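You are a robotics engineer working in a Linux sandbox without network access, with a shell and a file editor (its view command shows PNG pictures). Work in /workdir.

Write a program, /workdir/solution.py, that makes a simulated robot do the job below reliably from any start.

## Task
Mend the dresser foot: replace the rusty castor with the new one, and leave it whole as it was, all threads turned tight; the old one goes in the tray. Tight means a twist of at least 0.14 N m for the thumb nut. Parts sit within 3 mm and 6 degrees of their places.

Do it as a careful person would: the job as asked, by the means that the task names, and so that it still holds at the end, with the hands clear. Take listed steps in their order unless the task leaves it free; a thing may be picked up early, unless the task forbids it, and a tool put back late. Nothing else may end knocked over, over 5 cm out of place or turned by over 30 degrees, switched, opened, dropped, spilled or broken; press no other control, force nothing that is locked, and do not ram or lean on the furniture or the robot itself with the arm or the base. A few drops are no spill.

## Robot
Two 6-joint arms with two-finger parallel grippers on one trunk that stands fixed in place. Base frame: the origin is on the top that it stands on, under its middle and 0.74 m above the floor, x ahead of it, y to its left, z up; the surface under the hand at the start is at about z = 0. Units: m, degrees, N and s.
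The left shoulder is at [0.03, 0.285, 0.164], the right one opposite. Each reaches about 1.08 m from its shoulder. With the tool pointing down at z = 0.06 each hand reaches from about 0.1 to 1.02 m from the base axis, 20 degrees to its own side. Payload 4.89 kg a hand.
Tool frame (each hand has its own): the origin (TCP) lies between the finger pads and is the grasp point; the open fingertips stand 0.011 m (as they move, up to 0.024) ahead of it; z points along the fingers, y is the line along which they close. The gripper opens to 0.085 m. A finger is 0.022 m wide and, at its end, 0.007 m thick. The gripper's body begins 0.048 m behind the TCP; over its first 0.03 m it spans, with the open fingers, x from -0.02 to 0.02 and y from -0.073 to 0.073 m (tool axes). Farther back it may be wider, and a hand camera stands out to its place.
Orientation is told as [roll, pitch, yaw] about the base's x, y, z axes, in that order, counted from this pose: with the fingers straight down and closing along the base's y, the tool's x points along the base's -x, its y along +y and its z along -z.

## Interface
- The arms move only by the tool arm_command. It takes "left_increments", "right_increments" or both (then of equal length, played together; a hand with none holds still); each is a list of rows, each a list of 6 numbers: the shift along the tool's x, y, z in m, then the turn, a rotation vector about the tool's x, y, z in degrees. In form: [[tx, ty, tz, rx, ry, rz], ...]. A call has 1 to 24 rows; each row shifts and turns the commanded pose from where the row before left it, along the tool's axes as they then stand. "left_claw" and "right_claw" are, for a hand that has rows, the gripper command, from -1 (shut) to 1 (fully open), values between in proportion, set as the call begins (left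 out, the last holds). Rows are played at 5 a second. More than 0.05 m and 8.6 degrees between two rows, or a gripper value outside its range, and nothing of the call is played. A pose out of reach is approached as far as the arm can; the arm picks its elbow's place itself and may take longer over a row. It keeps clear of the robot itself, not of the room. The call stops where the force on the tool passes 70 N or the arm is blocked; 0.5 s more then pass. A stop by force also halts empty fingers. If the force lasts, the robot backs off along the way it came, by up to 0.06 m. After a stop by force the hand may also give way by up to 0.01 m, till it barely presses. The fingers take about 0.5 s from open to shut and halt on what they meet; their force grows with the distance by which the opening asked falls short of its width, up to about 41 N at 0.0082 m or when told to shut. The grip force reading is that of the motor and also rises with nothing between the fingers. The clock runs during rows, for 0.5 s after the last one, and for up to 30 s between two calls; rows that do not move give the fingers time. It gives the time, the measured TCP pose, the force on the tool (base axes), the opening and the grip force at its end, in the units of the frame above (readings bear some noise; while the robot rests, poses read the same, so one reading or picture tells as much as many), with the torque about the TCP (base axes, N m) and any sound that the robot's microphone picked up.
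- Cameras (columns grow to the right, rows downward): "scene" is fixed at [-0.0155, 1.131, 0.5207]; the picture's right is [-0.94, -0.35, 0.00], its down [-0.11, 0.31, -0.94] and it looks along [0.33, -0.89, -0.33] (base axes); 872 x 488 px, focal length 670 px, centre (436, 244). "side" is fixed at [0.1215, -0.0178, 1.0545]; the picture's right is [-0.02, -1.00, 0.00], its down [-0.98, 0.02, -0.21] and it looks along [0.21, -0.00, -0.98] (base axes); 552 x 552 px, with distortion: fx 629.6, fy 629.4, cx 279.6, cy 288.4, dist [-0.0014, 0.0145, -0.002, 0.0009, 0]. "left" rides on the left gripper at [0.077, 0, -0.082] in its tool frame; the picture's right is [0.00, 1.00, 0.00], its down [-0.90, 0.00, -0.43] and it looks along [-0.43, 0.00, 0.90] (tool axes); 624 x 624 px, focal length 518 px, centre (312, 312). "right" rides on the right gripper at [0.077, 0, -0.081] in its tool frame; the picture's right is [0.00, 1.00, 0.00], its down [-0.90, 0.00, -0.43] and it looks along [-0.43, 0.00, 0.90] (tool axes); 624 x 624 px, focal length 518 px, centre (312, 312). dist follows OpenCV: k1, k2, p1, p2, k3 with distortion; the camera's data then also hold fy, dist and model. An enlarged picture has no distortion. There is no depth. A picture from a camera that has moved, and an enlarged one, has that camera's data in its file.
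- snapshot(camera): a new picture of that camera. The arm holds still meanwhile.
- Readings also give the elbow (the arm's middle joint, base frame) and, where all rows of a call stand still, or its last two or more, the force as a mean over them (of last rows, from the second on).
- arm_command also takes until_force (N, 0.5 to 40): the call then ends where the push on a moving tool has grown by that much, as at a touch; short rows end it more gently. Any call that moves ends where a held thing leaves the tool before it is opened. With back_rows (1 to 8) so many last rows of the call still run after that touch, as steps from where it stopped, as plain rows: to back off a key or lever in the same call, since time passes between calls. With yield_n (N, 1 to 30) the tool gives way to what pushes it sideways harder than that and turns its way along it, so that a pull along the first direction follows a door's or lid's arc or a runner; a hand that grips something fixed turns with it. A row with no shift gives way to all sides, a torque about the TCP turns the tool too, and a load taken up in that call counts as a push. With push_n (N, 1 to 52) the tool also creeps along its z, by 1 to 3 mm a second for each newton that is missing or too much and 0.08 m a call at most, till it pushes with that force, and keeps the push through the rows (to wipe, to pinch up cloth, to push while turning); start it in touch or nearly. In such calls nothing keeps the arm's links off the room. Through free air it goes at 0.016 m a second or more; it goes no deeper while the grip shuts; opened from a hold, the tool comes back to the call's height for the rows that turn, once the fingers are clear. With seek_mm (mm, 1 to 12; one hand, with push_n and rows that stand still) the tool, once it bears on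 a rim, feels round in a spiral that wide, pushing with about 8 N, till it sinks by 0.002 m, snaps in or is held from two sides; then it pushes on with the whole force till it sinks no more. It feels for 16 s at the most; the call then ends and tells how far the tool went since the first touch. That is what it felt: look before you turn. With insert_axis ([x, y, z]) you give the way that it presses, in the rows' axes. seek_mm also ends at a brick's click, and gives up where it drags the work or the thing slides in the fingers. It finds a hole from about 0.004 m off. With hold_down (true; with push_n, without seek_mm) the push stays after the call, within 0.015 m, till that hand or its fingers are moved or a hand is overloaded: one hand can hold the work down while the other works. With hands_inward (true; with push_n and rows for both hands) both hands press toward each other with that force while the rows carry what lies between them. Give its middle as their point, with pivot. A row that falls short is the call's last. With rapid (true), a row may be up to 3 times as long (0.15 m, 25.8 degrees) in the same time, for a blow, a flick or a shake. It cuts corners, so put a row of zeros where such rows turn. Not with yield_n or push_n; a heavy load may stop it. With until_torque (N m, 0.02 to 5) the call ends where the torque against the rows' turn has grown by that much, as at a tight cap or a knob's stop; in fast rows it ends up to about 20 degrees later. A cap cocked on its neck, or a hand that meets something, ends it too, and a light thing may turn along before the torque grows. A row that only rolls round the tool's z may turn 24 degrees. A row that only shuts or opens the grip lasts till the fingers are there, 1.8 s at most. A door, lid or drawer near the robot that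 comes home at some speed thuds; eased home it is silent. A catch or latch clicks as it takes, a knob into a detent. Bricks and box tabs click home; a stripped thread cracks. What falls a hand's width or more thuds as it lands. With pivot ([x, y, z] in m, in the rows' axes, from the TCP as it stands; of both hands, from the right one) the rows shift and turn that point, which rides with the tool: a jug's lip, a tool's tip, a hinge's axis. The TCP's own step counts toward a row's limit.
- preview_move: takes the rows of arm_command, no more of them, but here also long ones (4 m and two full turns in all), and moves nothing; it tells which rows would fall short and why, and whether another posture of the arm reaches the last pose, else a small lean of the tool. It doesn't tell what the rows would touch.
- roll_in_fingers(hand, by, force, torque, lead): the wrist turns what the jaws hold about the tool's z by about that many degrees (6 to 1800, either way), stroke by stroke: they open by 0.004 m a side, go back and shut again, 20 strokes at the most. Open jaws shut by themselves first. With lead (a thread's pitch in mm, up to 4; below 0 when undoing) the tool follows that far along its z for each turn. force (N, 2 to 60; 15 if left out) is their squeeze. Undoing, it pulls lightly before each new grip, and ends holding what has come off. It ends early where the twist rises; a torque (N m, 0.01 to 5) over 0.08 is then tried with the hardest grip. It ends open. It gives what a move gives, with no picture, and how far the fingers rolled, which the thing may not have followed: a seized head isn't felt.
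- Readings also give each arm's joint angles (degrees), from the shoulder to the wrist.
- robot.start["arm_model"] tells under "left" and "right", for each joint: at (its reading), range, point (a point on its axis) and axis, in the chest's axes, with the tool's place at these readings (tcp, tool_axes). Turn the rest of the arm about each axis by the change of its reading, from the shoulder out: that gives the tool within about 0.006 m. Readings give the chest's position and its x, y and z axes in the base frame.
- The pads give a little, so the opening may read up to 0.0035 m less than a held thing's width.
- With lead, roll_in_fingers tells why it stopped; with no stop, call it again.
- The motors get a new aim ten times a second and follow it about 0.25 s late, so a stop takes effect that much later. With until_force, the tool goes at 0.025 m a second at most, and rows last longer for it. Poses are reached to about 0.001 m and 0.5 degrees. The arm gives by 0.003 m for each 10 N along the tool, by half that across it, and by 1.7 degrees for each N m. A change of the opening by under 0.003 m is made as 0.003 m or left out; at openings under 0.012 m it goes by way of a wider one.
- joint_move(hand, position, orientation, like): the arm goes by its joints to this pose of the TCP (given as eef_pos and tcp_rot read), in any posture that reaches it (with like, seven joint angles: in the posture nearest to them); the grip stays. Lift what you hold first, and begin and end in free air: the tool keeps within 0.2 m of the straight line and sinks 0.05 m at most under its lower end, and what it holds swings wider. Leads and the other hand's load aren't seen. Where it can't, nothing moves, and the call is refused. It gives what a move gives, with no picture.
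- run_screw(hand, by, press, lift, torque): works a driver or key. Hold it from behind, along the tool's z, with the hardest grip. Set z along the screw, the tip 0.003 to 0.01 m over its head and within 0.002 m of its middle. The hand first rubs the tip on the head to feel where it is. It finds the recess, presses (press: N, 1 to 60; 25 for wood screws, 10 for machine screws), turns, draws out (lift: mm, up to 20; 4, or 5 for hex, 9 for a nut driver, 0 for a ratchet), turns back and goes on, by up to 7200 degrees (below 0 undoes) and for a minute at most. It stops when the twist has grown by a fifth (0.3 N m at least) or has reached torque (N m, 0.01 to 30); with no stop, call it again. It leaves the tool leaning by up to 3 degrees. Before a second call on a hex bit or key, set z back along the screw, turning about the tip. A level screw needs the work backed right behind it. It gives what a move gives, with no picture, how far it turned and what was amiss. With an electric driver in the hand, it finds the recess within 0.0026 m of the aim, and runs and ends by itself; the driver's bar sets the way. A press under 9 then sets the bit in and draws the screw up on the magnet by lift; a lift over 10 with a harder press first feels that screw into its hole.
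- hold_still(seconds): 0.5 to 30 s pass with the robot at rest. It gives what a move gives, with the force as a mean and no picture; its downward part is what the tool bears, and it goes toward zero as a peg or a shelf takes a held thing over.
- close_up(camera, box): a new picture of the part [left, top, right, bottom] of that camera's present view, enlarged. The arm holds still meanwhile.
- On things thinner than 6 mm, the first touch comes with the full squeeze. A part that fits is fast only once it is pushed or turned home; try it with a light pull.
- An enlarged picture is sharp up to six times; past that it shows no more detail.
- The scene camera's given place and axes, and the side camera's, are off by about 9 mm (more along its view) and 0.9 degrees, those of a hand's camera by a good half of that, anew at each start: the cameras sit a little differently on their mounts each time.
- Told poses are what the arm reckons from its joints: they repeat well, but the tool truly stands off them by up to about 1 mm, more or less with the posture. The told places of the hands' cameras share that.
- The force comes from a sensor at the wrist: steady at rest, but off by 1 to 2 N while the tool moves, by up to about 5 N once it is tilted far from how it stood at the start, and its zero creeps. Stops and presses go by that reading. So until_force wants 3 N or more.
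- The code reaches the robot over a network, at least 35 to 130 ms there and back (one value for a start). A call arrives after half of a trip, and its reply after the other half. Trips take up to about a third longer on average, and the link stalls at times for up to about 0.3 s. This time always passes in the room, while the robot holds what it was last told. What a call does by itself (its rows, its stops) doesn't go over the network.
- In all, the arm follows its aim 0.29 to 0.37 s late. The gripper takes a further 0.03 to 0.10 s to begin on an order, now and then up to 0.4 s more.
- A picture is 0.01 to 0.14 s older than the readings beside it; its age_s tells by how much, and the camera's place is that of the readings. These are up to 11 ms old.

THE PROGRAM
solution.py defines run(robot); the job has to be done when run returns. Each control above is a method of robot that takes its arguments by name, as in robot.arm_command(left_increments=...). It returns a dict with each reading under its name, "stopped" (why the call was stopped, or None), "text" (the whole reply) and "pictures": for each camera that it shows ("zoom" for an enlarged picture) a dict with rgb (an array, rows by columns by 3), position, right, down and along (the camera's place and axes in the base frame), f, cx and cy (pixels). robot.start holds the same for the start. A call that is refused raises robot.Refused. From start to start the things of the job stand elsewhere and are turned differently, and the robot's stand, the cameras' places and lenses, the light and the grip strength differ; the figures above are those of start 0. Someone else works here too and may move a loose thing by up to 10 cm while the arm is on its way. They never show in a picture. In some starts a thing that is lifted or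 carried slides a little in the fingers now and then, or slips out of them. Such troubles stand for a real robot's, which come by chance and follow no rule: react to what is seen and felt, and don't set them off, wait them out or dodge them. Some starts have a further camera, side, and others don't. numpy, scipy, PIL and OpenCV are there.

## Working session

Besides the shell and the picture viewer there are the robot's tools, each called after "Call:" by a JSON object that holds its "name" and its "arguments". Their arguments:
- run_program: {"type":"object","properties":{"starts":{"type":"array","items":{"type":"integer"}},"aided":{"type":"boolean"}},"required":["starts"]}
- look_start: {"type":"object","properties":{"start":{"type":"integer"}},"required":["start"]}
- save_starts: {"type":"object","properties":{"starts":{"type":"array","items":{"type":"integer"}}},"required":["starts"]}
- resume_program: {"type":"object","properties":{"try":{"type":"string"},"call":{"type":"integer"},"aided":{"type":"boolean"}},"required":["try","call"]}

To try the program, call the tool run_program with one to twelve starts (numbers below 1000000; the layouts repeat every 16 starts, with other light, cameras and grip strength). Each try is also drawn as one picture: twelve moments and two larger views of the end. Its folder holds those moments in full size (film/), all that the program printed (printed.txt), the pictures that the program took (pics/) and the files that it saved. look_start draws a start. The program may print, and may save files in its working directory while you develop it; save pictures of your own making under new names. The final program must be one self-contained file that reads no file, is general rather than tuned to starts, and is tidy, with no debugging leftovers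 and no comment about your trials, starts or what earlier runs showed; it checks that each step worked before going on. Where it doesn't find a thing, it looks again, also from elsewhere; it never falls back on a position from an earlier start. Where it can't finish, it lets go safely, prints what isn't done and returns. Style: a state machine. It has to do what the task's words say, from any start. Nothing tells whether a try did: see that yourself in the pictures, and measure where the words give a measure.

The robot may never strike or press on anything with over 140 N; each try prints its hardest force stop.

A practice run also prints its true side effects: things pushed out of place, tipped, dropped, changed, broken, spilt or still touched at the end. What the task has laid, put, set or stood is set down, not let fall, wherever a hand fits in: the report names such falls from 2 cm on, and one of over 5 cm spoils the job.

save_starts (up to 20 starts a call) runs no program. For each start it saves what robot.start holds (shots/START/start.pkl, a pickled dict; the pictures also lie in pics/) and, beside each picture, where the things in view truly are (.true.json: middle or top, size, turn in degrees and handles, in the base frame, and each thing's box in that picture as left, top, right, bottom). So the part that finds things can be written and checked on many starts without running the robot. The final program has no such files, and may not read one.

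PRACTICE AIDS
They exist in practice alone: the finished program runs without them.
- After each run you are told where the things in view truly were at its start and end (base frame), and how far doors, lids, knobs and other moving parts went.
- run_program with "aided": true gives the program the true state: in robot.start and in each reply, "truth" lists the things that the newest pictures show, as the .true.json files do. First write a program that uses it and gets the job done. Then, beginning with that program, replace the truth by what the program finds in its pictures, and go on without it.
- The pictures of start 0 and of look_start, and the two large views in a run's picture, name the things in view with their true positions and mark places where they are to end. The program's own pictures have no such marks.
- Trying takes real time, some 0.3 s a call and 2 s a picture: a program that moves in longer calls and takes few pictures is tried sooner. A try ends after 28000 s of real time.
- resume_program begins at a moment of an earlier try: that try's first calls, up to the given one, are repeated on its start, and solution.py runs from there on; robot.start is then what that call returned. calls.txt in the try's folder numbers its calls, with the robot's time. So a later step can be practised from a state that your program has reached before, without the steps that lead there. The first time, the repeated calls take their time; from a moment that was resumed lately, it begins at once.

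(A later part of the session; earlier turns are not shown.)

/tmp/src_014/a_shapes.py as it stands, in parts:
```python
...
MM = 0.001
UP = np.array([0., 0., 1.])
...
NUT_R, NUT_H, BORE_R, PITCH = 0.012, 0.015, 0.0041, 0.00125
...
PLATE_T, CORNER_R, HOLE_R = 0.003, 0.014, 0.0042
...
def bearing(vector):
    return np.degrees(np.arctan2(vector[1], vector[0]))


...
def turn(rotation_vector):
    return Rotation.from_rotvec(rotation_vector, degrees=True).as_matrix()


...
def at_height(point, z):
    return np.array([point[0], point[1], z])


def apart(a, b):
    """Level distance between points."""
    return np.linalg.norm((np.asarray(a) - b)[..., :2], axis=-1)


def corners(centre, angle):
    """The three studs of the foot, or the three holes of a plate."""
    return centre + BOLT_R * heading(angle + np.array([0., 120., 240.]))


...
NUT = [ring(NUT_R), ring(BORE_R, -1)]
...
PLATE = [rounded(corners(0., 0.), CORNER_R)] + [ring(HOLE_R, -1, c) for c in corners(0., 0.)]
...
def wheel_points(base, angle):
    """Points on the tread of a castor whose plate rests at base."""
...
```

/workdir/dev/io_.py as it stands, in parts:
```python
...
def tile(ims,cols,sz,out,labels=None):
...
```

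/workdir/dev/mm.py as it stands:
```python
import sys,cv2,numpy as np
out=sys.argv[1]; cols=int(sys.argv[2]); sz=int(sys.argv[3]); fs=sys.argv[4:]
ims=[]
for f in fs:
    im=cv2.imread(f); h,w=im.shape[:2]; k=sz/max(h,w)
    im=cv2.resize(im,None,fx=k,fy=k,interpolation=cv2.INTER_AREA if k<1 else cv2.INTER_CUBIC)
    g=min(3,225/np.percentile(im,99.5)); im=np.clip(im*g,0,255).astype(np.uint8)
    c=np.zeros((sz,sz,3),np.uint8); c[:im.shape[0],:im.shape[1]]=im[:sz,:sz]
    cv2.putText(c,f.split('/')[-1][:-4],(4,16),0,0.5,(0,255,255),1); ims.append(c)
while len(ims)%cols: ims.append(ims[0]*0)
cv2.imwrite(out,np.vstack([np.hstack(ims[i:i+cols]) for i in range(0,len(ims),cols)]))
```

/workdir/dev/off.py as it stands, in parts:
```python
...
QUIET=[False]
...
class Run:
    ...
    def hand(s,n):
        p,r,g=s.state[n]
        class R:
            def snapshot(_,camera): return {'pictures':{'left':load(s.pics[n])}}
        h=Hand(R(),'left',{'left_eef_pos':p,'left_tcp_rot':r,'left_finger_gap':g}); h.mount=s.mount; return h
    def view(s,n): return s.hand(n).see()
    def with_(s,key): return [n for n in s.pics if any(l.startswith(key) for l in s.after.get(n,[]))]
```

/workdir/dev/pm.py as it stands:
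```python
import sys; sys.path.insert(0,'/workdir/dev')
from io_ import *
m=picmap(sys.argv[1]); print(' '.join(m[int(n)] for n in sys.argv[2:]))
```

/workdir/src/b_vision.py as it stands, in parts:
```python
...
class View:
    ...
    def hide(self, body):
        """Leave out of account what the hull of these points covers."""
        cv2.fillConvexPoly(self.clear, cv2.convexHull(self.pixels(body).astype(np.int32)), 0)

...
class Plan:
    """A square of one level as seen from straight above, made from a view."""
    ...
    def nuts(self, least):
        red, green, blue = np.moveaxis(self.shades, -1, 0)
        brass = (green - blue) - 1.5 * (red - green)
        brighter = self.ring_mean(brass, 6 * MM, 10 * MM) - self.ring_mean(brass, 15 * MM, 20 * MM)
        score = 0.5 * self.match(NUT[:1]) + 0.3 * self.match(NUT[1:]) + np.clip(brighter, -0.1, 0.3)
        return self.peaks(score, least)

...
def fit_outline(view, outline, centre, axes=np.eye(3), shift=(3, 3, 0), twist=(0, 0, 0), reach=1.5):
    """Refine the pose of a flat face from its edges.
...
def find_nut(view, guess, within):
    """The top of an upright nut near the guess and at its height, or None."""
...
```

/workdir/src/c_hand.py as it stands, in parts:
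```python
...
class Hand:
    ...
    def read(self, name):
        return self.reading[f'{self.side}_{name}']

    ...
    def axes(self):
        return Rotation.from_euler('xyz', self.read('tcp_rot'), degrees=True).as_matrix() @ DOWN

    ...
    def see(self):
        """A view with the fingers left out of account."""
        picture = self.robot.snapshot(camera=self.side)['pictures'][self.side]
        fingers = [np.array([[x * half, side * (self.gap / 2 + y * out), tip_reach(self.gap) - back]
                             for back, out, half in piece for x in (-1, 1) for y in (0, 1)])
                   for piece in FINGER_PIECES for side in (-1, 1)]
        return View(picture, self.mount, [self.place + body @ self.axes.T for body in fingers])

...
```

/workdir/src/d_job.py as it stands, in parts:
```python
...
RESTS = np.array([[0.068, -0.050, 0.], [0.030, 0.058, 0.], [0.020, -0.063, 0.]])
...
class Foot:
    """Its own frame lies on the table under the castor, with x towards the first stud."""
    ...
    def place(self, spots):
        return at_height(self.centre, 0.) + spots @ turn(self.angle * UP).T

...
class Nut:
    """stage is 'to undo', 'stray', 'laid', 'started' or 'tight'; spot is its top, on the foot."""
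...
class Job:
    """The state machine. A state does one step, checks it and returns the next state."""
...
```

```bash
cd /workdir && grep -n "snapshot" runs/015_start4/log.txt | awk -F'[:# ]' '$3>268 && $3<302{printf "%s ",$3}'; echo; python3 dev/dg.py runs/015_start12/log.txt 228 300 -c -t | cut -c1-150 | grep -v "claw: 1.0"
```

```text
271 274 277 280 283 286 289 292 295 298 301 
#228 t431.8 L3r  0.3247 -0.0639 0.0901 0.0 -0.1 -59.0 F -0.45 -0.06 0.72 T -0.03 -0.08 0.0 g 0.0232 44.0 
#229 t433.2 L3r  0.3247 -0.0638 0.092 0.0 -0.1 -59.0 F -0.48 -0.21 -0.14 T -0.01 -0.03 -0.01 g 0.0232 43.7 
#230 t434.6 L3r  0.3246 -0.064 0.0927 0.0 -0.1 -59.0 F -0.56 -0.26 -0.33 T 0.03 -0.1 0.0 g 0.0232 43.8 
  PULL free -0.33 0.0
@230 STATE lay_nut
  SECTOR -152.0 -56.0
  WAY -117.0 5.7 10.0
#231 t435.8 L2r until_force: 5.0 0.3252 -0.0636 0.0991 0.0 0.0 -59.0 F -0.5 -0.6 -0.5 T 0.1 -0.09 0.01 g 0.0232 44.1 
#232 t437.3 L3r  0.3255 -0.0634 0.0999 -0.1 -0.1 -117.1 F -0.9 0.0 -0.2 T -0.02 -0.14 0.0 g 0.0232 43.2 
#233 t440.1 L10r until_force: 3.0 0.373 -0.0768 0.1 -0.1 -0.1 -117.0 F -0.5 -0.3 -0.1 T -0.01 -0.07 0.0 g 0.0232 43.1 
#234 t442.1 L16r until_force: 4.0 0.3731 -0.0768 0.0833 -0.1 0.0 -117.0 F -0.4 -0.7 1.4 T 0.1 -0.04 0.0 g 0.0232 43.2 row 7 : FORCE
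  TOUCH 5.3
#235 t443.6 L13r until_force: 4.0 0.3731 -0.0768 0.0833 -0.1 0.0 -117.0 F 0.1 -0.5 1.1 T 0.05 0.02 0.0 g 0.0232 43.9 row 4 : FORCE
  TOUCH 5.3
#236 t445.1 L13r until_force: 4.0 0.3731 -0.0768 0.0833 -0.1 0.0 -117.0 F -0.4 -0.7 1.4 T 0.06 -0.06 0.0 g 0.0232 43.6 row 4 : FORCE
  TOUCH 5.3
@236 TROUBLE lay_nut the load does not come all the way down
@236 STATE let_go
#237 t446.3 L24r until_force: 4.0 0.3731 -0.0768 0.0833 -0.1 -0.1 -117.0 F -0.1 -0.5 1.6 T 0.03 -0.02 0.0 g 0.0232 43.6 row 3 : FORCE
#238 t447.9 L3r claw: np.float64(-0.153) 0.3731 -0.0768 0.0833 -0.1 -0.1 -117.0 F -0.43 -0.58 0.83 T 0.05 -0.1 0.0 g 0.036 0.1 
#239 t449.2 L2r  0.3732 -0.0767 0.1552 0.2 -0.1 -117.0 F -0.4 -0.1 0.1 T 0.01 -0.05 -0.01 g 0.036 0.0 
@239 STATE choose
   T#242 nut [0.418, -0.064, 0.057] -127.0; nut [0.373, -0.077, 0.057] -139.0; rusty castor [0.365, -0.014, 0.054] -88.0
  WOOD 0.8 [-0.0011 -0. 0. ] 0.9
  PLATE 0.91 0.88 [0.0004 -0.0002 -0.0014] [0.8187 -0.2538 -0.1907]
  WHEEL -2.1723 0.63
  FOOT [0.3509 -0.0143 0.049 ] 0.7
@242 STATE fetch_stray_nut
  WAY -30.0 5.7 10.0
#261 t473.8 L5r claw: -0.153 0.3725 -0.077 0.1552 0.3 -0.2 -29.9 F -0.2 0.5 0.8 T -0.1 -0.03 0.01 g 0.036 0.1 
#262 t475.1 L2r  0.3725 -0.0766 0.105 0.3 -0.2 -29.9 F -0.3 0.0 1.1 T -0.01 -0.04 0.0 g 0.036 0.0 
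  NUT [0.8189 0.3775 0. ]
#264 t476.3 L1r  0.3733 -0.0764 0.0921 0.2 -0.2 -29.9 F -0.2 0.2 1.2 T -0.02 -0.04 0.01 g 0.036 0.1 
#265 t477.4 L1r  0.3734 -0.0762 0.092 -0.5 -0.2 -29.9 F 0.0 0.1 0.9 T -0.02 -0.01 0.02 g 0.036 0.1 
#266 t478.4 L1r  0.3725 -0.0765 0.0922 0.2 -0.2 -29.9 F -0.1 0.2 1.2 T -0.04 -0.02 0.01 g 0.036 0.1 
#267 t479.8 L3r until_force: 5.0 0.3724 -0.0768 0.0787 0.2 -0.2 -29.9 F -0.3 0.0 0.7 T -0.03 -0.04 0.03 g 0.036 0.0 
#268 t481.5 L3r claw: -0.718 0.3724 -0.0768 0.0788 0.2 -0.2 -29.9 F -0.45 -0.05 1.02 T -0.01 -0.09 0.02 g 0.0232 43.4 
@268 STATE lay_nut
#269 t483.3 L5r until_force: 5.0 0.3723 -0.0764 0.0996 0.2 -0.2 -29.9 F -0.5 0.0 -0.5 T 0.0 -0.07 0.0 g 0.0232 44.0 
#270 t484.3 L1r until_force: 3.0 0.371 -0.0767 0.0995 0.2 -0.2 -29.9 F -0.2 0.0 0.2 T -0.01 -0.05 0.01 g 0.0232 43.7 
#271 t487.1 L16r until_force: 4.0 0.3714 -0.0769 0.0787 0.2 -0.2 -29.9 F 0.0 0.0 1.2 T -0.02 -0.02 0.04 g 0.0232 44.4 row 10 : FORCE
  TOUCH 0.7
#272 t488.7 L3r claw: -0.153 0.3714 -0.0769 0.0787 0.2 -0.2 -29.9 F -0.21 0.05 0.96 T 0.0 -0.08 0.03 g 0.036 0.0 
#273 t489.7 L1r  0.3716 -0.0768 0.1041 -0.5 -0.2 -29.9 F 0.3 -0.1 0.3 T -0.02 0.04 0.0 g 0.036 0.1 
  NUT [0.7938 0.147 0. ]
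@274 STATE choose
#275 t491.2 L2r  0.3716 -0.077 0.1552 -0.2 -0.1 -29.8 F -0.5 0.2 0.1 T -0.03 -0.06 -0.01 g 0.036 0.1 
  WOOD 0.81 [-0.0002 0.0002 0. ] 0.8
  PLATE 0.9 0.88 [0.0003 -0.0002 -0.001 ] [0.8037 -0.4039 -0.1286]
  WHEEL -2.2099 0.66
  FOOT [0.351 -0.0143 0.049 ] 0.7
@278 STATE take_old_castor
  TRAY [0.3018 0.2413 0.013 ] 0.94
  GRASP -1.5 0.0 0.0
#283 t499.1 L7r claw: 0.176 0.3447 -0.0138 0.1559 0.2 0.2 -1.4 F -0.2 -0.1 0.5 T -0.02 -0.03 0.02 g 0.0499 0.1 
#284 t500.1 L1r  0.3447 -0.0139 0.1519 0.1 0.2 -1.4 F 0.0 0.2 0.7 T -0.03 0.0 0.03 g 0.0499 0.0 
  PLATE 0.77 0.78 [-0. 0.0004 -0.001 ] [-0.6096 0.017 -0.167 ]
#286 t503.4 L11r until_force: 5.0 0.3449 -0.0138 0.0963 0.1 0.2 -1.4 F -0.2 -0.1 1.1 T 0.0 -0.03 0.02 g 0.0499 0.1 
#287 t505.3 L3r claw: -0.718 0.3449 -0.0138 0.0966 0.0 0.1 -1.4 F -0.1 0.31 1.51 T -0.09 0.03 0.01 g 0.0248 43.4 
#288 t506.9 L4r until_force: 10.0 0.3452 -0.0137 0.1144 0.1 0.2 -1.4 F -0.6 0.2 -2.6 T -0.04 -0.08 -0.01 g 0.0248 43.8 
@288 STATE put_in_tray
#289 t507.9 L1r  0.345 -0.0135 0.1249 0.1 0.2 -1.4 F 0.0 0.2 -2.5 T -0.04 -0.01 -0.01 g 0.0248 43.6 
#290 t512.1 L9r  0.297 0.2429 0.1255 0.2 0.2 -1.5 F -0.5 -0.2 0.3 T 0.06 -0.1 0.02 g 0.0192 43.8 
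   T#291 rusty castor [0.3, 0.23, 0.05] -86.0 tilt22
  PLATE 0.16 0.24 [-0.008 -0.0105 0.0003] [-0.0037 -0.0021 0.4942]
@291 TROUBLE put_in_tray the plate of the held castor is not seen
@291 STATE recover
@291 STATE set_castor_down
#292 t513.8 L1r  0.3029 0.2414 0.1254 0.2 0.2 -1.5 F -0.6 -0.3 0.5 T 0.05 -0.11 0.01 g 0.0192 43.9 
@292 STATE let_go
#293 t516.8 L24r until_force: 4.0 0.3032 0.2411 0.098 0.1 0.2 -1.4 F -0.6 0.5 0.8 T -0.05 -0.1 0.03 g 0.0189 43.4 row 12 : FORCE
#294 t519.3 L3r claw: np.float64(-0.153) 0.3024 0.2415 0.0982 0.1 0.2 -1.5 F -0.21 0.03 0.14 T 0.02 -0.07 0.01 g 0.0369 0.0 
#295 t520.5 L2r  0.3021 0.2415 0.155 -0.3 0.0 -1.5 F 0.0 -0.1 0.4 T 0.03 -0.02 0.0 g 0.0369 0.0 
@295 STATE choose
   T#298 rusty castor [0.315, 0.238, 0.018] -83.0
  WOOD 0.81 [-0.0003 -0.0001 0. ] 0.9
  FOOT [0.3507 -0.0144 0.049 ] 0.9
@298 STATE take_old_castor
```

```bash
cd /workdir && python3 dev/dg.py runs/015_start2/log.txt 477 503 -c -t | cut -c1-140 | grep -v "claw: 1.0"; for a in "4 443 466" "12 365 388" "12 563 586"; do set -- $a; echo S$1; python3 dev/dg.py runs/015_start$1/log.txt $2 $3 -c -t | cut -c1-140 | grep -A12 "NUT HELD" | grep -v "SECTOR\|STATE";  python3 dev/dg.py runs/015_start$1/log.txt $2 $3 -t | grep "T#\|NUT \|TOUCH"; done
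```

```text
#477 t800.1 L1r  0.3364 -0.0702 0.0919 -0.1 0.0 -97.6 F -0.2 0.0 0.2 T 0.0 -0.03 -0.02 g 0.036 0.1 
#478 t801.4 L3r until_force: 5.0 0.3362 -0.0701 0.0779 -0.1 0.1 -97.6 F -0.3 -0.3 1.0 T 0.04 -0.05 -0.02 g 0.036 0.1 
#479 t802.9 L3r claw: -0.718 0.3361 -0.0701 0.0779 0.4 0.3 -97.6 F -0.1 0.13 0.93 T -0.01 0.01 0.0 g 0.0245 33.6 
#480 t804.6 L5r until_force: 5.0 0.3365 -0.0705 0.0995 0.4 0.3 -97.6 F 0.1 0.2 -0.2 T -0.03 0.03 -0.03 g 0.0245 34.0 
#481 t807.2 L10r until_force: 3.0 0.2889 -0.0578 0.0991 0.4 0.3 -97.6 F -0.4 0.7 0.4 T -0.09 -0.05 -0.02 g 0.0245 33.9 
#482 t808.3 L2r  0.2886 -0.0577 0.0997 0.4 -0.3 -58.3 F -0.3 0.3 -0.1 T -0.03 -0.05 -0.02 g 0.0245 33.4 
   T#483 nut [0.289, -0.058, 0.079] -93.0 tilt1
  NUT HELD [1.0384 -0.7964 0. ]
#484 t809.3 L1r  0.2874 -0.057 0.0995 -0.1 -0.2 -58.4 F -0.4 -0.1 -0.7 T 0.03 -0.06 -0.01 g 0.0245 33.6 
#485 t810.2 L1r  0.2888 -0.0577 0.0993 -0.1 -0.2 -58.4 F -0.2 0.2 0.1 T -0.02 -0.03 -0.01 g 0.0245 33.4 
#486 t811.1 L1r  0.2875 -0.058 0.1001 -0.1 -0.2 -58.4 F -0.5 0.2 -0.4 T -0.03 -0.07 0.0 g 0.0245 33.9 
#487 t813.1 L9r until_force: 4.0 0.2878 -0.0574 0.0896 0.4 -0.3 -58.4 F -0.5 0.5 0.7 T -0.1 -0.07 -0.01 g 0.0236 33.4 row 8 : FORCE
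  TOUCH 0.6
@487 STATE start_nut
#488 t814.2 L2r  0.2878 -0.0574 0.0896 0.4 -0.3 -58.4 F -1.0 0.9 3.1 T -0.08 -0.09 -0.01 g 0.0236 33.3 
  SECTOR -152.0 -54.0
#489 t816.7 L9r claw: -0.718 until_torque: 0.15 0.2893 -0.0579 0.0896 0.1 0.3 -147.7 F 3.2 -1.8 2.2 T -0.12 -0.15 0.0 g 0.0232 34.4 
#490 t818.0 L3r  0.2892 -0.0579 0.0896 0.1 0.4 -147.8 F 2.95 -1.81 0.02 T -0.08 -0.13 0.0 g 0.0232 33.5 
#491 t819.3 L3r  0.2885 -0.0575 0.0904 0.2 0.4 -147.8 F 2.54 -1.65 -1.1 T -0.03 -0.07 -0.01 g 0.0232 33.9 
#492 t820.5 L3r  0.2876 -0.0578 0.0911 0.0 0.3 -147.8 F -0.38 -0.16 -0.22 T 0.01 -0.09 0.0 g 0.0232 33.2 
#493 t821.8 L3r  0.2873 -0.0579 0.0933 0.0 0.3 -147.8 F -0.53 0.05 -0.18 T -0.03 -0.09 -0.03 g 0.0232 34.5 
  PULL free -0.18 0.0
@493 TROUBLE start_nut the thread does not take the nut
@493 STATE recover
@493 STATE lay_nut
  SECTOR -152.0 -54.0
  WAY -98.0 10.0 10.0
#494 t823.0 L2r until_force: 5.0 0.2875 -0.0575 0.1001 0.0 0.3 -147.8 F -0.7 0.2 0.2 T 0.0 -0.1 -0.02 g 0.0232 34.0 
#495 t824.2 L3r  0.288 -0.0577 0.1006 0.3 0.0 -97.8 F -0.3 0.4 -0.3 T -0.05 -0.04 -0.02 g 0.0232 33.3 
#496 t827.1 L11r until_force: 3.0 0.3377 -0.0707 0.1002 -0.4 0.3 -97.8 F -0.7 0.3 0.1 T -0.05 -0.1 0.01 g 0.0232 33.8 
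#497 t829.6 L16r until_force: 4.0 0.3376 -0.0708 0.0787 -0.4 0.3 -97.8 F -0.8 0.1 1.2 T -0.01 -0.09 -0.02 g 0.0232 34.2 row 10 : FORCE
  TOUCH 0.7
#498 t831.1 L3r claw: -0.153 0.3376 -0.0708 0.0787 -0.4 0.3 -97.9 F -0.69 0.04 0.8 T -0.02 -0.09 -0.01 g 0.0363 0.0 
#499 t832.0 L1r  0.3378 -0.071 0.1041 0.3 0.0 -97.9 F -1.0 0.4 0.0 T -0.06 -0.14 -0.03 g 0.0363 0.0 
   T#500 nut [0.37, -0.007, 0.06] -67.0; nut [0.337, -0.071, 0.057] -119.0
  NUT [-0.4848 -0.6934 0. ]
@500 STATE choose
#501 t833.2 L2r  0.3376 -0.0708 0.1551 0.3 0.0 -97.8 F -0.8 0.0 0.4 T -0.01 -0.11 -0.01 g 0.0363 0.1 
S4
  NUT HELD [0.1238 -0.1042 0. ]
#450 t684.1 L1r  0.3436 0.1547 0.0999 -0.1 0.1 -19.4 F -0.2 -0.2 -1.0 T 0.04 0.0 0.0 g 0.0232 37.5 
#451 t685.0 L1r  0.3442 0.1539 0.0997 -0.1 0.1 -19.4 F -0.2 -0.1 -0.8 T 0.01 -0.01 0.01 g 0.0232 37.7 
#452 t687.0 L9r until_force: 4.0 0.3453 0.1541 0.0904 0.1 -0.1 -19.3 F 2.6 1.8 -1.4 T 0.1 -0.11 0.01 g 0.0232 37.9 row 7 : FORCE
  TOUCH 1.4
#453 t688.1 L2r  0.3452 0.1543 0.0896 0.1 -0.1 -19.4 F 2.2 2.2 0.1 T 0.06 -0.09 0.0 g 0.0232 37.3 
#454 t690.6 L9r claw: -0.718 until_torque: 0.15 0.3447 0.1542 0.0895 0.1 0.0 -108.5 F 2.2 2.1 -0.7 T 0.07 -0.05 0.0 g 0.0232 36.8 
#455 t691.9 L3r  0.3446 0.154 0.0902 0.1 0.0 -108.6 F 2.35 2.05 -1.51 T 0.04 -0.09 -0.01 g 0.0232 37.6 
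#456 t693.3 L3r  0.3438 0.1534 0.0913 0.0 -0.2 -108.6 F -0.33 -0.22 -0.77 T 0.04 -0.04 0.0 g 0.0232 37.4 
#457 t694.6 L3r  0.3437 0.1534 0.0926 0.0 -0.2 -108.6 F -0.38 -0.48 -0.74 T 0.08 -0.03 0.0 g 0.0232 38.0 
  PULL free -0.74 -0.7
   T#449 nut [0.343, 0.155, 0.079] 3.0
  NUT HELD [0.1238 -0.1042 0. ]
  TOUCH 1.4
  TOUCH 0.5
   T#464 nut [0.397, 0.173, 0.057] -44.0
  NUT [-2.0805 0.2872 0. ]
S12
  NUT HELD [-0.2163 0.5753 0. ]
#372 t620.1 L1r  0.3232 0.0331 0.0997 0.0 -0.1 -31.0 F -0.1 0.3 0.0 T -0.03 -0.03 0.01 g 0.0232 43.7 
#373 t622.3 L9r until_force: 4.0 0.3235 0.0327 0.0908 0.0 -0.1 -31.0 F -0.3 0.1 1.2 T -0.04 -0.05 0.0 g 0.0232 43.3 row 7 : FORCE
  TOUCH 1.8
#374 t623.5 L2r  0.3235 0.0327 0.0908 0.0 0.0 -31.0 F -0.7 0.3 3.7 T 0.0 -0.03 0.0 g 0.0232 43.4 
#375 t626.1 L9r claw: -0.718 until_torque: 0.15 0.3225 0.0324 0.0904 0.0 0.1 -120.9 F -0.4 0.7 3.5 T 0.0 0.07 0.02 g 0.0232 43.4 
#376 t627.5 L3r  0.3226 0.0325 0.0905 -0.1 0.0 -121.0 F -2.27 -0.88 1.79 T -0.07 0.11 0.0 g 0.0232 43.9 
#377 t628.9 L3r  0.3225 0.0322 0.0916 0.1 0.1 -121.0 F -0.32 -0.28 0.24 T -0.04 0.0 0.02 g 0.0232 43.9 
#378 t630.4 L3r  0.3225 0.0323 0.0926 0.1 0.1 -121.0 F 0.0 0.03 0.45 T -0.04 -0.02 0.01 g 0.0232 42.9 
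#379 t631.8 L3r  0.3236 0.0326 0.0944 0.1 0.1 -121.0 F -0.02 -0.05 0.17 T 0.0 -0.01 0.01 g 0.0232 44.0 
  PULL free 0.17 0.0
   T#371 nut [0.323, 0.033, 0.077] -8.0
  NUT HELD [-0.2163 0.5753 0. ]
  TOUCH 1.8
  TOUCH 1.8
   T#386 nut [0.419, -0.064, 0.057] -127.0; nut [0.381, 0.044, 0.057] -55.0; new fork  -5.8
  NUT [-0.1295 0.9351 0. ]
S12
  NUT HELD [0.3655 -1.2804 0. ]
#570 t980.4 L1r  0.3239 -0.0619 0.0996 -0.1 -0.1 -60.1 F 0.2 0.1 -0.4 T 0.0 0.03 0.02 g 0.0248 43.6 
#571 t982.7 L9r until_force: 4.0 0.3236 -0.0612 0.0888 -0.1 -0.1 -60.1 F 0.5 -0.8 2.0 T 0.06 0.0 0.02 g 0.0248 44.0 row 8 : FORCE
  TOUCH -0.2
#572 t983.9 L2r  0.3236 -0.0613 0.0888 0.0 -0.1 -60.1 F 0.0 -0.1 3.7 T 0.05 0.02 0.02 g 0.0248 43.5 
#573 t986.6 L9r claw: -0.718 until_torque: 0.15 0.3241 -0.0613 0.0888 0.1 0.0 -150.3 F 0.2 0.2 4.4 T -0.01 -0.05 0.04 g 0.0248 43.9 
#574 t988.0 L3r  0.3241 -0.0613 0.0888 0.1 0.0 -150.0 F 0.14 -0.35 1.82 T 0.01 -0.05 0.02 g 0.0248 44.0 
#575 t989.4 L3r  0.3242 -0.0612 0.0895 0.1 0.0 -150.0 F 0.01 -0.12 0.63 T 0.01 0.01 0.02 g 0.0248 43.6 
#576 t990.9 L3r  0.324 -0.061 0.0911 0.1 0.0 -150.0 F -0.1 -0.12 0.39 T 0.02 -0.02 0.01 g 0.0248 43.4 
#577 t992.3 L3r  0.3243 -0.0613 0.0918 0.1 0.0 -150.0 F 0.03 -0.21 0.32 T 0.04 0.03 0.03 g 0.0248 43.7 
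  PULL free 0.32 0.0
   T#569 nut [0.324, -0.063, 0.079] -102.0
  NUT HELD [0.3655 -1.2804 0. ]
  TOUCH -0.2
  TOUCH -0.3
   T#584 nut [0.373, -0.077, 0.057] -142.0
  NUT [0.0021 -0.5071 0. ]
```

```bash
cd /workdir && cat > dev/t9.py <<'E'
exec(open('/workdir/dev/off.py').read())
QUIET[0]=True
ims=[];labs=[]
for st in (0,1,2,4,6,8,9,11,12,13,15,19):
    r=Run(f'015_start{st}')
    for n in r.with_('NUT HELD'):
        h=r.hand(n); v=h.see(); due=h.place+0.014*h.axes[:,2]
        m=max(k for k in r.after if k<n and any(l.startswith('FOOT') for l in r.after[k]))
        l=[l for l in r.after[m] if l.startswith('FOOT')][0]; c=np.array(l.split('[')[1].split(']')[0].split(),float); ang=float(l.split(']')[1])
        studs=corners(c,ang); k=apart(studs,due).argmin()
        top=find_nut(v,due,3*MM)
        v.hide(np.vstack([top+1.05*NUT[0][0],top+1.05*NUT[0][0]-NUT_H*UP]))
        v.hide(wheel_points(c,ang+180))
        cc,ax,q=fit_outline(v,PLATE[:1],c+PLATE_T*UP,turn(ang*UP),(3,3,0.3),(0,0,1),reach=2.5)
        s2=corners(cc,bearing(ax[:,0]))[k]
        nxt=[l for j in range(n,n+16) for l in r.after.get(j,[]) if l.startswith(('PULL','TOUCH'))][:2]
        j=[j for j in range(n,n+8) if any(l.startswith('TOUCH') for l in r.after[j])][0]
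        hp=r.state[j][0]
        print(st,n,k,'plate-foot',np.round((s2-studs[k])[:2]*1e3,1),'q',round(q,2),'nut',np.round((top-due)[:2]*1e3,1),'resid',np.round((hp+top-h.place-s2)[:2]*1e3,1),nxt[0],nxt[1][:9])
E
python3 dev/t9.py
```

```text
0 323 1 plate-foot [ 0.2 -0. ] q 0.86 nut [-0.1 -0.3] resid [-0.3  0.2] TOUCH 0.3 PULL held
0 405 0 plate-foot [0.5 0.1] q 0.83 nut [ 0.8 -0.1] resid [-1.1 -0. ] TOUCH -0.6 PULL held
0 489 2 plate-foot [ 0.9 -0.6] q 0.46 nut [ 1.2 -0.8] resid [-1.9  0.3] TOUCH -0.6 PULL held
1 304 1 plate-foot [0.3 0.2] q 0.84 nut [-0.7 -0.2] resid [-0.4 -0.4] TOUCH -0.5 PULL held
1 390 0 plate-foot [ 0.6 -0.7] q 0.94 nut [-0.2 -0.2] resid [-0.9  0.8] TOUCH -0.1 PULL held
1 477 2 plate-foot [ 0.7 -0.7] q 0.45 nut [-0.2  0. ] resid [-1.3  0.6] TOUCH -0.2 PULL held
2 312 1 plate-foot [ 1.1 -0.3] q 0.82 nut [ 0.6 -0.1] resid [-1.8 -0. ] TOUCH -0.3 PULL held
2 396 0 plate-foot [ 0.5 -0.2] q 0.85 nut [-0.4 -0.1] resid [-1.2 -0.1] TOUCH -0.3 PULL held
2 483 2 plate-foot [ 0.8 -0. ] q 0.36 nut [ 1.1 -0.8] resid [-0.8  0.1] TOUCH 0.6 PULL free
2 516 2 plate-foot [0.2 0. ] q 0.33 nut [0.1 0. ] resid [-1.2 -0.4] TOUCH -0.7 PULL held
4 449 1 plate-foot [1.3 0.3] q 0.79 nut [ 0.1 -0.1] resid [ 0.1 -0. ] TOUCH 1.4 PULL free
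4 478 1 plate-foot [1.8 0.7] q 0.76 nut [-0.6  0.1] resid [-2.  -0.9] TOUCH -0.3 PULL held
4 563 0 plate-foot [0.4 0.3] q 0.9 nut [-0.6 -0.7] resid [-1.2  0. ] TOUCH 0.3 PULL held
4 649 2 plate-foot [ 0.9 -0.8] q 0.41 nut [ 0.5 -0.8] resid [-1.4  1. ] TOUCH -0.4 PULL held
6 359 1 plate-foot [ 0.4 -0.5] q 0.87 nut [-0.5  0.2] resid [-0.6  0.6] TOUCH 0.0 PULL held
6 444 0 plate-foot [ 0.3 -0.5] q 0.76 nut [0.1 0.4] resid [-0.5  0.5] TOUCH 0.5 PULL held
6 529 2 plate-foot [-0.   0.8] q 0.33 nut [-0.3  0.4] resid [-0.3 -0.5] TOUCH 0.4 PULL held
8 315 1 plate-foot [0.8 0.8] q 0.8 nut [-0.3  0.1] resid [-0.6 -0.8] TOUCH -0.4 PULL held
8 399 0 plate-foot [ 0.1 -0.3] q 0.87 nut [ 0.1 -0.1] resid [-0.5 -0.4] TOUCH 0.1 PULL held
8 487 2 plate-foot [0.1 1. ] q 0.38 nut [-0.3  0.3] resid [-0.1 -1. ] TOUCH -0.2 PULL held
9 338 1 plate-foot [ 0.6 -0.1] q 0.9 nut [ 0.7 -0. ] resid [-1.1  0.3] TOUCH 0.8 PULL held
9 422 0 plate-foot [-0.   0.4] q 0.89 nut [0.4 0.4] resid [-0.4 -0.7] TOUCH -0.8 PULL held
9 509 2 plate-foot [ 0.6 -0.2] q 0.87 nut [0.1 0.2] resid [-0.3  0.2] TOUCH -0.6 PULL held
11 364 1 plate-foot [1.  1.1] q 0.85 nut [ 0.6 -0.7] resid [-1.4 -1.1] TOUCH -1.0 PULL held
11 447 0 plate-foot [ 0.3 -0.1] q 0.92 nut [0.3 0.2] resid [ 0.6 -0.5] TOUCH -0.2 PULL held
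11 533 2 plate-foot [-0.3  0.1] q 0.77 nut [-0.1 -0.2] resid [-0.2  0.3] TOUCH 0.2 PULL held
12 371 1 plate-foot [-0.7  0.1] q 0.54 nut [-0.2  0.6] resid [ 1.  -0.2] TOUCH 1.8 PULL free
12 400 1 plate-foot [-0.3  0.2] q 0.73 nut [-0.   0.5] resid [-0.3 -0.2] TOUCH -0.2 PULL held
12 487 0 plate-foot [0.7 0.8] q 0.95 nut [-0.3  0. ] resid [-0.4 -0.5] TOUCH 0.0 PULL held
12 569 2 plate-foot [ 0.6 -0.5] q 0.48 nut [ 0.4 -1.3] resid [-1.1  1. ] TOUCH -0.2 PULL free
12 600 2 plate-foot [ 1.2 -0.6] q 0.49 nut [0.5 0.1] resid [-1.  -0.3] TOUCH 1.5 PULL held
13 317 1 plate-foot [-0.   0.1] q 0.93 nut [-0.6  0.9] resid [0.2 0.3] TOUCH 0.1 PULL held
13 401 0 plate-foot [-0.1 -0.7] q 0.78 nut [-0.8 -0.7] resid [0.  0.1] TOUCH 0.7 PULL held
13 486 2 plate-foot [0.6 1.7] q 0.4 nut [ 0.6 -0.5] resid [-0.7 -1.1] TOUCH -1.0 PULL held
15 309 1 plate-foot [0.5 0.7] q 0.93 nut [-0.7 -0.1] resid [-1.2 -1.1] TOUCH 0.1 PULL held
15 391 0 plate-foot [ 0.3 -0.3] q 0.75 nut [-0.2 -0.5] resid [0.1 0.3] TOUCH 1.7 PULL held
15 475 2 plate-foot [0.  2.1] q 0.41 nut [-0.8  0.1] resid [-0.4 -2. ] TOUCH 0.3 PULL held
19 341 1 plate-foot [0.3 0.3] q 0.93 nut [-0.   0.3] resid [-0.8  0. ] TOUCH -0.1 PULL held
19 426 0 plate-foot [ 0.1 -0.3] q 0.82 nut [0.3 0.7] resid [-0.  -0.1] TOUCH -0.5 PULL held
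19 510 2 plate-foot [ 0.5 -0.2] q 0.39 nut [ 0.7 -0.3] resid [-1.1  0.7] TOUCH -0.1 PULL held
```

```bash
cd /workdir && python3 dev/dg.py runs/015_start12/log.txt 675 712 -t | cut -c1-100 | head -40; python3 dev/mm.py /tmp/a.png 3 420 $(python3 dev/pm.py runs/015_start4 274 280 286) $(grep snapshot runs/015_start12/calls.txt | awk '$1>680 && $1<697{print $1}' | head -3 | xargs python3 dev/pm.py runs/015_start12)
```

```text
  WOOD 0.81 [-0.0008 0.0026 0. ] 0.0
  PLATE 0.71 0.68 [0.001 -0.0005 -0.0003] [0.482 0.1921 -0.2351]
  WHEEL -5.8077 0.81
  FOOT [0.3517 -0.0119 0.049 ] -0.2
@678 STATE inspect
  PLATE 0.67 0.47 [-0.0001 -0.0006 0.0027] [-0.4303 0.8974 -0.0717]
  PLATE 0.32 0.28 [0.0426 -0.0505 0.001 ] [1.2861 5.2439 -0.8127]
  PLATE 0.66 0.46 [0.0004 -0.0006 0.0026] [0.6107 0.6636 -0.0405]
  PLATE 0.32 0.28 [0.0432 -0.0501 0.0011] [1.3662 2.0675 0.2514]
  PLATE 0.68 0.27 [-0.0002 -0.0008 0.0012] [-1.2002 1.3738 -0.0019]
  PLATE 0.43 0.22 [0.0035 -0.0026 -0.002 ] [-2.5014 -0.8638 -1.3131]
  PLATE 0.67 0.4 [-0.0004 -0.0001 0.002 ] [0.6878 0.1141 0.1068]
  PLATE 0.41 0.19 [0.0041 -0.0023 -0.0051] [-2.9701 -2.3464 -1.0917]
  PLATE 0.65 0.28 [0.0013 -0.0007 0.0023] [1.2361 -0.0466 0.0676]
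  PLATE 0.42 0.23 [0.0045 -0.0029 -0.0024] [-0.7368 0.3066 -1.204 ]
  PLATE 0.36 0.29 [0.0665 -0.0711 0.0001] [0.3502 -0.1258 -0.1364]
  PLATE 0.34 0.26 [0.0293 -0.0602 0.0072] [2.3463 2.3292 -0.2363]
  PLATE 0.35 0.35 [0.0662 -0.0713 0.0008] [0.5541 4.5484 -1.5935]
  PLATE 0.32 0.24 [0.0511 0.043 0.0023] [1.8158 -1.6608 -0.6945]
  PLATE 0.39 0.18 [0.0545 0.041 -0.001 ] [-2.1089 1.7494 -0.0117]
  PLATE 0.36 0.15 [-0.0055 0.1786 -0.0003] [-1.8502 -0.8316 -0.197 ]
  PLATE 0.37 0.19 [0.0551 0.042 0.0021] [-0.4854 0.8269 -0.3155]
  PLATE 0.35 0.06 [0.0013 0.1654 0.0004] [0.596 -0.0343 1.8592]
  PLATE 0.39 0.29 [0.063 -0.0699 -0.0015] [3.0419 3.675 0.2151]
  PLATE 0.38 0.16 [-0.0058 0.1782 -0.0001] [-3.4366 -3.3872 -0.989 ]
@711 TROUBLE inspect a castor cannot be seen
@711 STATE recover
@711 STATE let_go
@711 STATE choose
```

View /tmp/a.png

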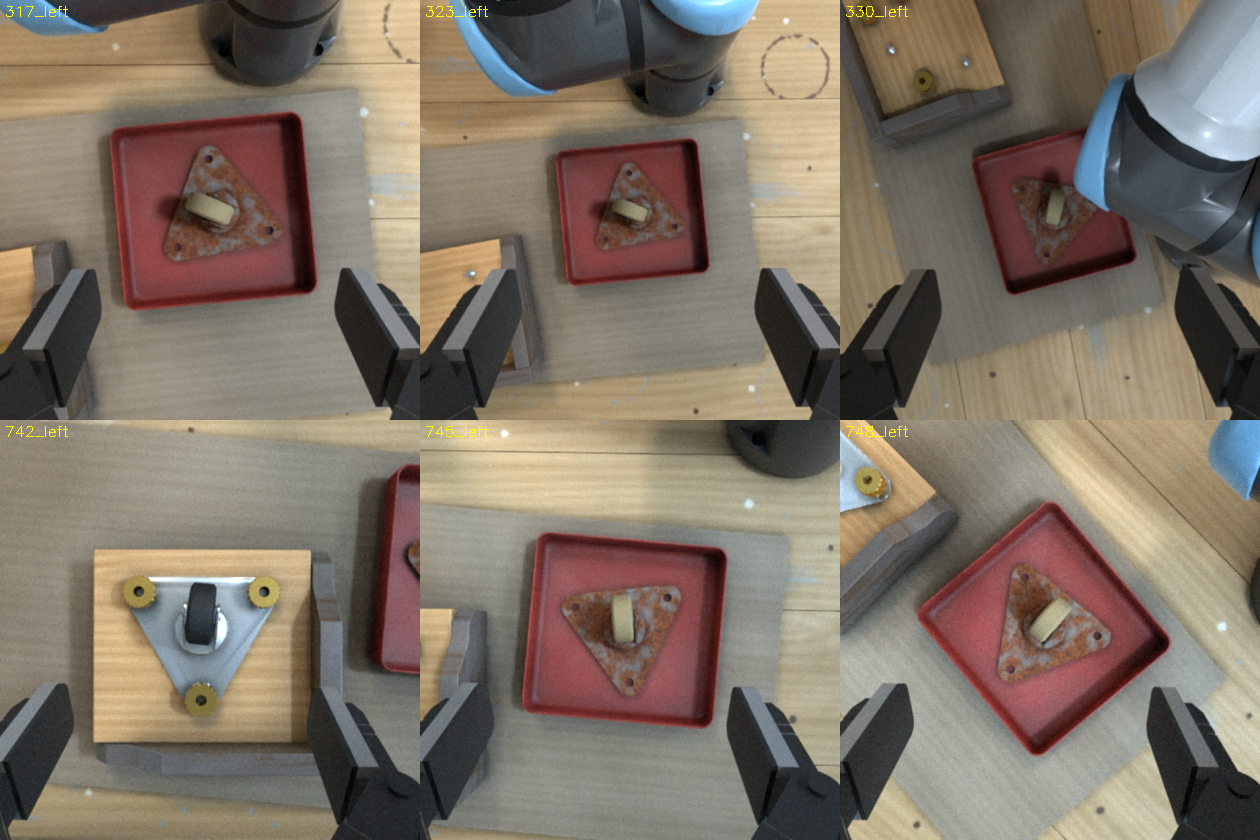

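```bash
cd /workdir && cat > dev/t10.py <<'E'
exec(open('/workdir/dev/off.py').read())
r=Run('015_start12')
j=Job.__new__(Job); j.foot=Foot(np.array([0.3509,-0.0143,0.049]),0.7)
j.nuts=[Nut(1,at_height(RESTS[1],0.064),'laid'),Nut(0,at_height(RESTS[0],0.064),'laid'),Nut(2,at_height(RESTS[2],0.083),'stray')]
ims=[]
for n in [n for n in r.pics if 242<n<261]:
    v=r.view(n); place=j.foot.place(j.nuts[2].spot); ims.append(v.picture['rgb'])
    pk=Plan(v,at_height(place,0.065),0.16,0.8*MM).nuts(0.3)
    print(n,[(np.round(p[:2],3).tolist(),round(float(s),2),round(fit_outline(v,NUT,p)[2],2)) for p,s in pk[:4]])
tile(ims,3,400,'/tmp/a.png')
E
python3 dev/t10.py
```

```text
245 [([0.383, 0.044], 1.04, np.float64(0.76)), ([0.418, -0.064], 0.87, np.float64(0.67)), ([0.373, -0.076], 0.87, np.float64(0.38)), ([0.252, -0.212], 0.49, np.float64(0.38))]
248 [([0.383, 0.044], 1.05, np.float64(0.74)), ([0.373, -0.076], 0.89, np.float64(0.49)), ([0.418, -0.064], 0.83, np.float64(0.61)), ([0.354, -0.006], 0.47, np.float64(0.21))]
251 [([0.382, 0.044], 1.04, np.float64(0.6)), ([0.417, -0.064], 0.83, np.float64(0.32)), ([0.372, -0.076], 0.82, np.float64(0.26)), ([0.245, -0.219], 0.49, np.float64(0.35))]
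254 [([0.382, 0.044], 1.04, np.float64(0.68)), ([0.417, -0.064], 0.89, np.float64(0.4)), ([0.373, -0.076], 0.86, np.float64(0.29)), ([0.248, -0.216], 0.49, np.float64(0.4))]
257 [([0.383, 0.044], 1.03, np.float64(0.58)), ([0.419, -0.064], 0.83, np.float64(0.34)), ([0.373, -0.077], 0.81, np.float64(0.17)), ([0.245, -0.219], 0.48, np.float64(0.38))]
260 [([0.382, 0.044], 0.94, np.float64(0.89)), ([0.418, -0.063], 0.81, np.float64(0.79)), ([0.372, -0.077], 0.81, np.float64(0.83)), ([0.352, -0.015], 0.5, np.float64(0.18))]
```

```bash
cd /workdir && cat runs/01[45]_start*/log.txt | grep "^PLATE" | awk '{s=int($2*10)/10; q=int($3*10)/10; c[s" "q]++} END{printf "s\\q"; for(q=0;q<=10;q++) printf "%5.1f",q/10; print ""; for(s=1;s<=9;s++){printf "%3.1f",s/10; for(q=0;q<=10;q++) printf "%5s", c[s/10" "q/10]; print ""}}'; for f in runs/01[45]_start*/log.txt; do awk -v f=$f '/^STATE/{st=$2} /^#/{n=$1} /^PLATE/{if(($2<0.56&&$3>0.44)||($2>0.45&&$2<0.6&&$3<0.5)) print f,n,st,$0}' $f; done | cut -c6-130
```

```text
s\q  0.0  0.1  0.2  0.3  0.4  0.5  0.6  0.7  0.8  0.9  1.0
0.1              1                                        
0.2                                                       
0.3    3   27   37    5    1              1               
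0.4         2   17    4    2         3    3    3    1     
0.5                   3    8    6    8    2    3    1     
0.6              3    3   17    9   17    7    5   19    1
0.7                        3    4   32   75   30   27    7
0.8                                  3    8   47   40    1
0.9                                  1    2   14   50    8
014_start0/log.txt #259 put_in_tray PLATE 0.33 0.73 [-0.0001 -0.0005 -0.0041] [-0.3376  1.931   0.0916]
014_start0/log.txt #285 put_in_tray PLATE 0.47 0.69 [ 0.0001 -0.0004 -0.0005] [ 0.4234  0.1116 -0.0698]
014_start0/log.txt #314 put_in_tray PLATE 0.45 0.69 [-0.0015 -0.0008  0.0004] [0.0603 0.3458 0.5563]
014_start10/log.txt #255 put_in_tray PLATE 0.52 0.85 [ 0.0011 -0.0005 -0.0007] [0.7272 0.3381 0.1503]
014_start14/log.txt #254 put_in_tray PLATE 0.46 0.84 [0.     0.0003 0.0005] [0.5325 0.8581 0.0796]
014_start3/log.txt #256 put_in_tray PLATE 0.46 0.74 [ 0.0001  0.0001 -0.    ] [-0.2328  0.5192  0.3242]
014_start7/log.txt #254 put_in_tray PLATE 0.54 0.82 [ 0.0001 -0.0003  0.0002] [0.8781 0.2043 0.1424]
015_start0/log.txt #270 put_in_tray PLATE 0.47 0.7 [0.0008 0.0001 0.    ] [ 0.4312  0.728  -0.2168]
015_start1/log.txt #253 put_in_tray PLATE 0.5 0.69 [ 0.0004  0.0006 -0.    ] [0.4231 0.1254 0.1587]
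015_start12/log.txt #317 put_in_tray PLATE 0.52 0.69 [-0.0006 -0.0001 -0.0007] [0.4025 0.0341 0.3932]
015_start12/log.txt #733 put_in_tray PLATE 0.5 0.72 [ 0.      0.0005 -0.0011] [0.298  0.0447 0.3118]
015_start12/log.txt #759 inspect PLATE 0.46 0.23 [ 0.0031 -0.0021 -0.0042] [-1.7482  0.9219 -1.1271]
015_start12/log.txt #802 put_in_tray PLATE 0.49 0.71 [-0.0006 -0.0002 -0.0005] [0.7203 0.1531 0.7685]
015_start13/log.txt #257 put_in_tray PLATE 0.53 0.91 [ 0.0001 -0.0003 -0.0003] [ 0.444   0.0641 -0.0057]
015_start19/log.txt #287 put_in_tray PLATE 0.49 0.85 [0.0001 0.0009 0.0002] [0.1841 0.4933 0.1616]
015_start2/log.txt #255 put_in_tray PLATE 0.48 0.83 [ 0.0006 -0.0001  0.0002] [0.5131 0.7664 0.2044]
015_start4/log.txt #258 put_in_tray PLATE 0.5 0.7 [-0.0002  0.0002 -0.0002] [-0.6063 -0.4203 -0.1683]
015_start4/log.txt #277 take_old_castor PLATE 0.58 0.47 [0.0022 0.0051 0.0027] [-0.4089  0.4815  0.9235]
015_start4/log.txt #295 take_old_castor PLATE 0.47 0.3 [-0.1219 -0.1235 -0.0033] [-0.5985 -0.7492 -0.3408]
015_start4/log.txt #301 take_old_castor PLATE 0.47 0.42 [-0.1209 -0.1222 -0.0035] [-1.7358 -2.9482 -0.2466]
015_start4/log.txt #313 take_old_castor PLATE 0.59 0.48 [0.002  0.0051 0.0029] [-0.5614  0.2615  0.9775]
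015_start4/log.txt #316 take_old_castor PLATE 0.59 0.34 [0.001  0.0046 0.0018] [-0.043   0.2932  0.7156]
015_start4/log.txt #331 take_old_castor PLATE 0.46 0.36 [-0.1217 -0.123  -0.0026] [ 0.1    -1.1451 -0.1375]
015_start4/log.txt #337 take_old_castor PLATE 0.48 0.25 [-0.1269 -0.1285 -0.0022] [ 1.1981  1.5232 -1.2529]
015_start4/log.txt #349 take_old_castor PLATE 0.58 0.45 [0.0022 0.0053 0.0024] [-0.4875  0.5733  0.8736]
015_start4/log.txt #352 take_old_castor PLATE 0.58 0.32 [0.0009 0.0048 0.0011] [-0.6525  0.7065  0.7608]
015_start4/log.txt #367 take_old_castor PLATE 0.46 0.4 [-0.1196 -0.1322 -0.002 ] [-1.1702 -3.2267  0.1439]
015_start4/log.txt #373 take_old_castor PLATE 0.47 0.35 [-0.1206 -0.1226 -0.0028] [-1.4133 -2.4565 -0.2071]
015_start4/log.txt #382 take_old_castor PLATE 0.59 0.47 [0.0016 0.0052 0.0025] [-1.0797  0.7416  0.8802]
015_start4/log.txt #405 put_in_tray PLATE 0.52 0.51 [ 0.0001 -0.0002  0.0026] [-0.6436  0.486   1.375 ]
015_start4/log.txt #726 inspect PLATE 0.57 0.45 [-0.0003  0.0001  0.0027] [-0.4965  1.3332  1.2288]
015_start4/log.txt #729 inspect PLATE 0.52 0.46 [ 0.0002 -0.0004  0.003 ] [ 0.1428 -0.0309  1.2928]
015_start4/log.txt #732 inspect PLATE 0.57 0.35 [-0.0006 -0.0002 -0.0005] [-0.2108 -0.3508  1.2123]
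015_start4/log.txt #762 take_old_castor PLATE 0.54 0.43 [-0.0003 -0.0003  0.0023] [-0.1451  0.8455  1.2953]
015_start4/log.txt #765 take_old_castor PLATE 0.52 0.48 [0.     0.0001 0.0022] [-1.1412  0.3039  1.3529]
015_start6/log.txt #284 put_in_tray PLATE 0.47 0.67 [-0.0003 -0.0005  0.0002] [0.6002 0.3955 0.0276]
015_start6/log.txt #331 bring_to_foot PLATE 0.41 0.94 [-0.0015  0.0001 -0.0033] [-0.623   1.0373 -0.183 ]
015_start6/log.txt #614 inspect PLATE 0.55 0.55 [ 0.     -0.      0.0028] [ 0.1824  0.3908 -1.4307]
015_start8/log.txt #260 put_in_tray PLATE 0.5 0.68 [0.     0.0006 0.0006] [0.2956 0.5832 0.1782]
015_start9/log.txt #262 put_in_tray PLATE 0.55 0.84 [ 0.0004  0.0005 -0.0002] [0.6342 0.7886 0.1267]
```

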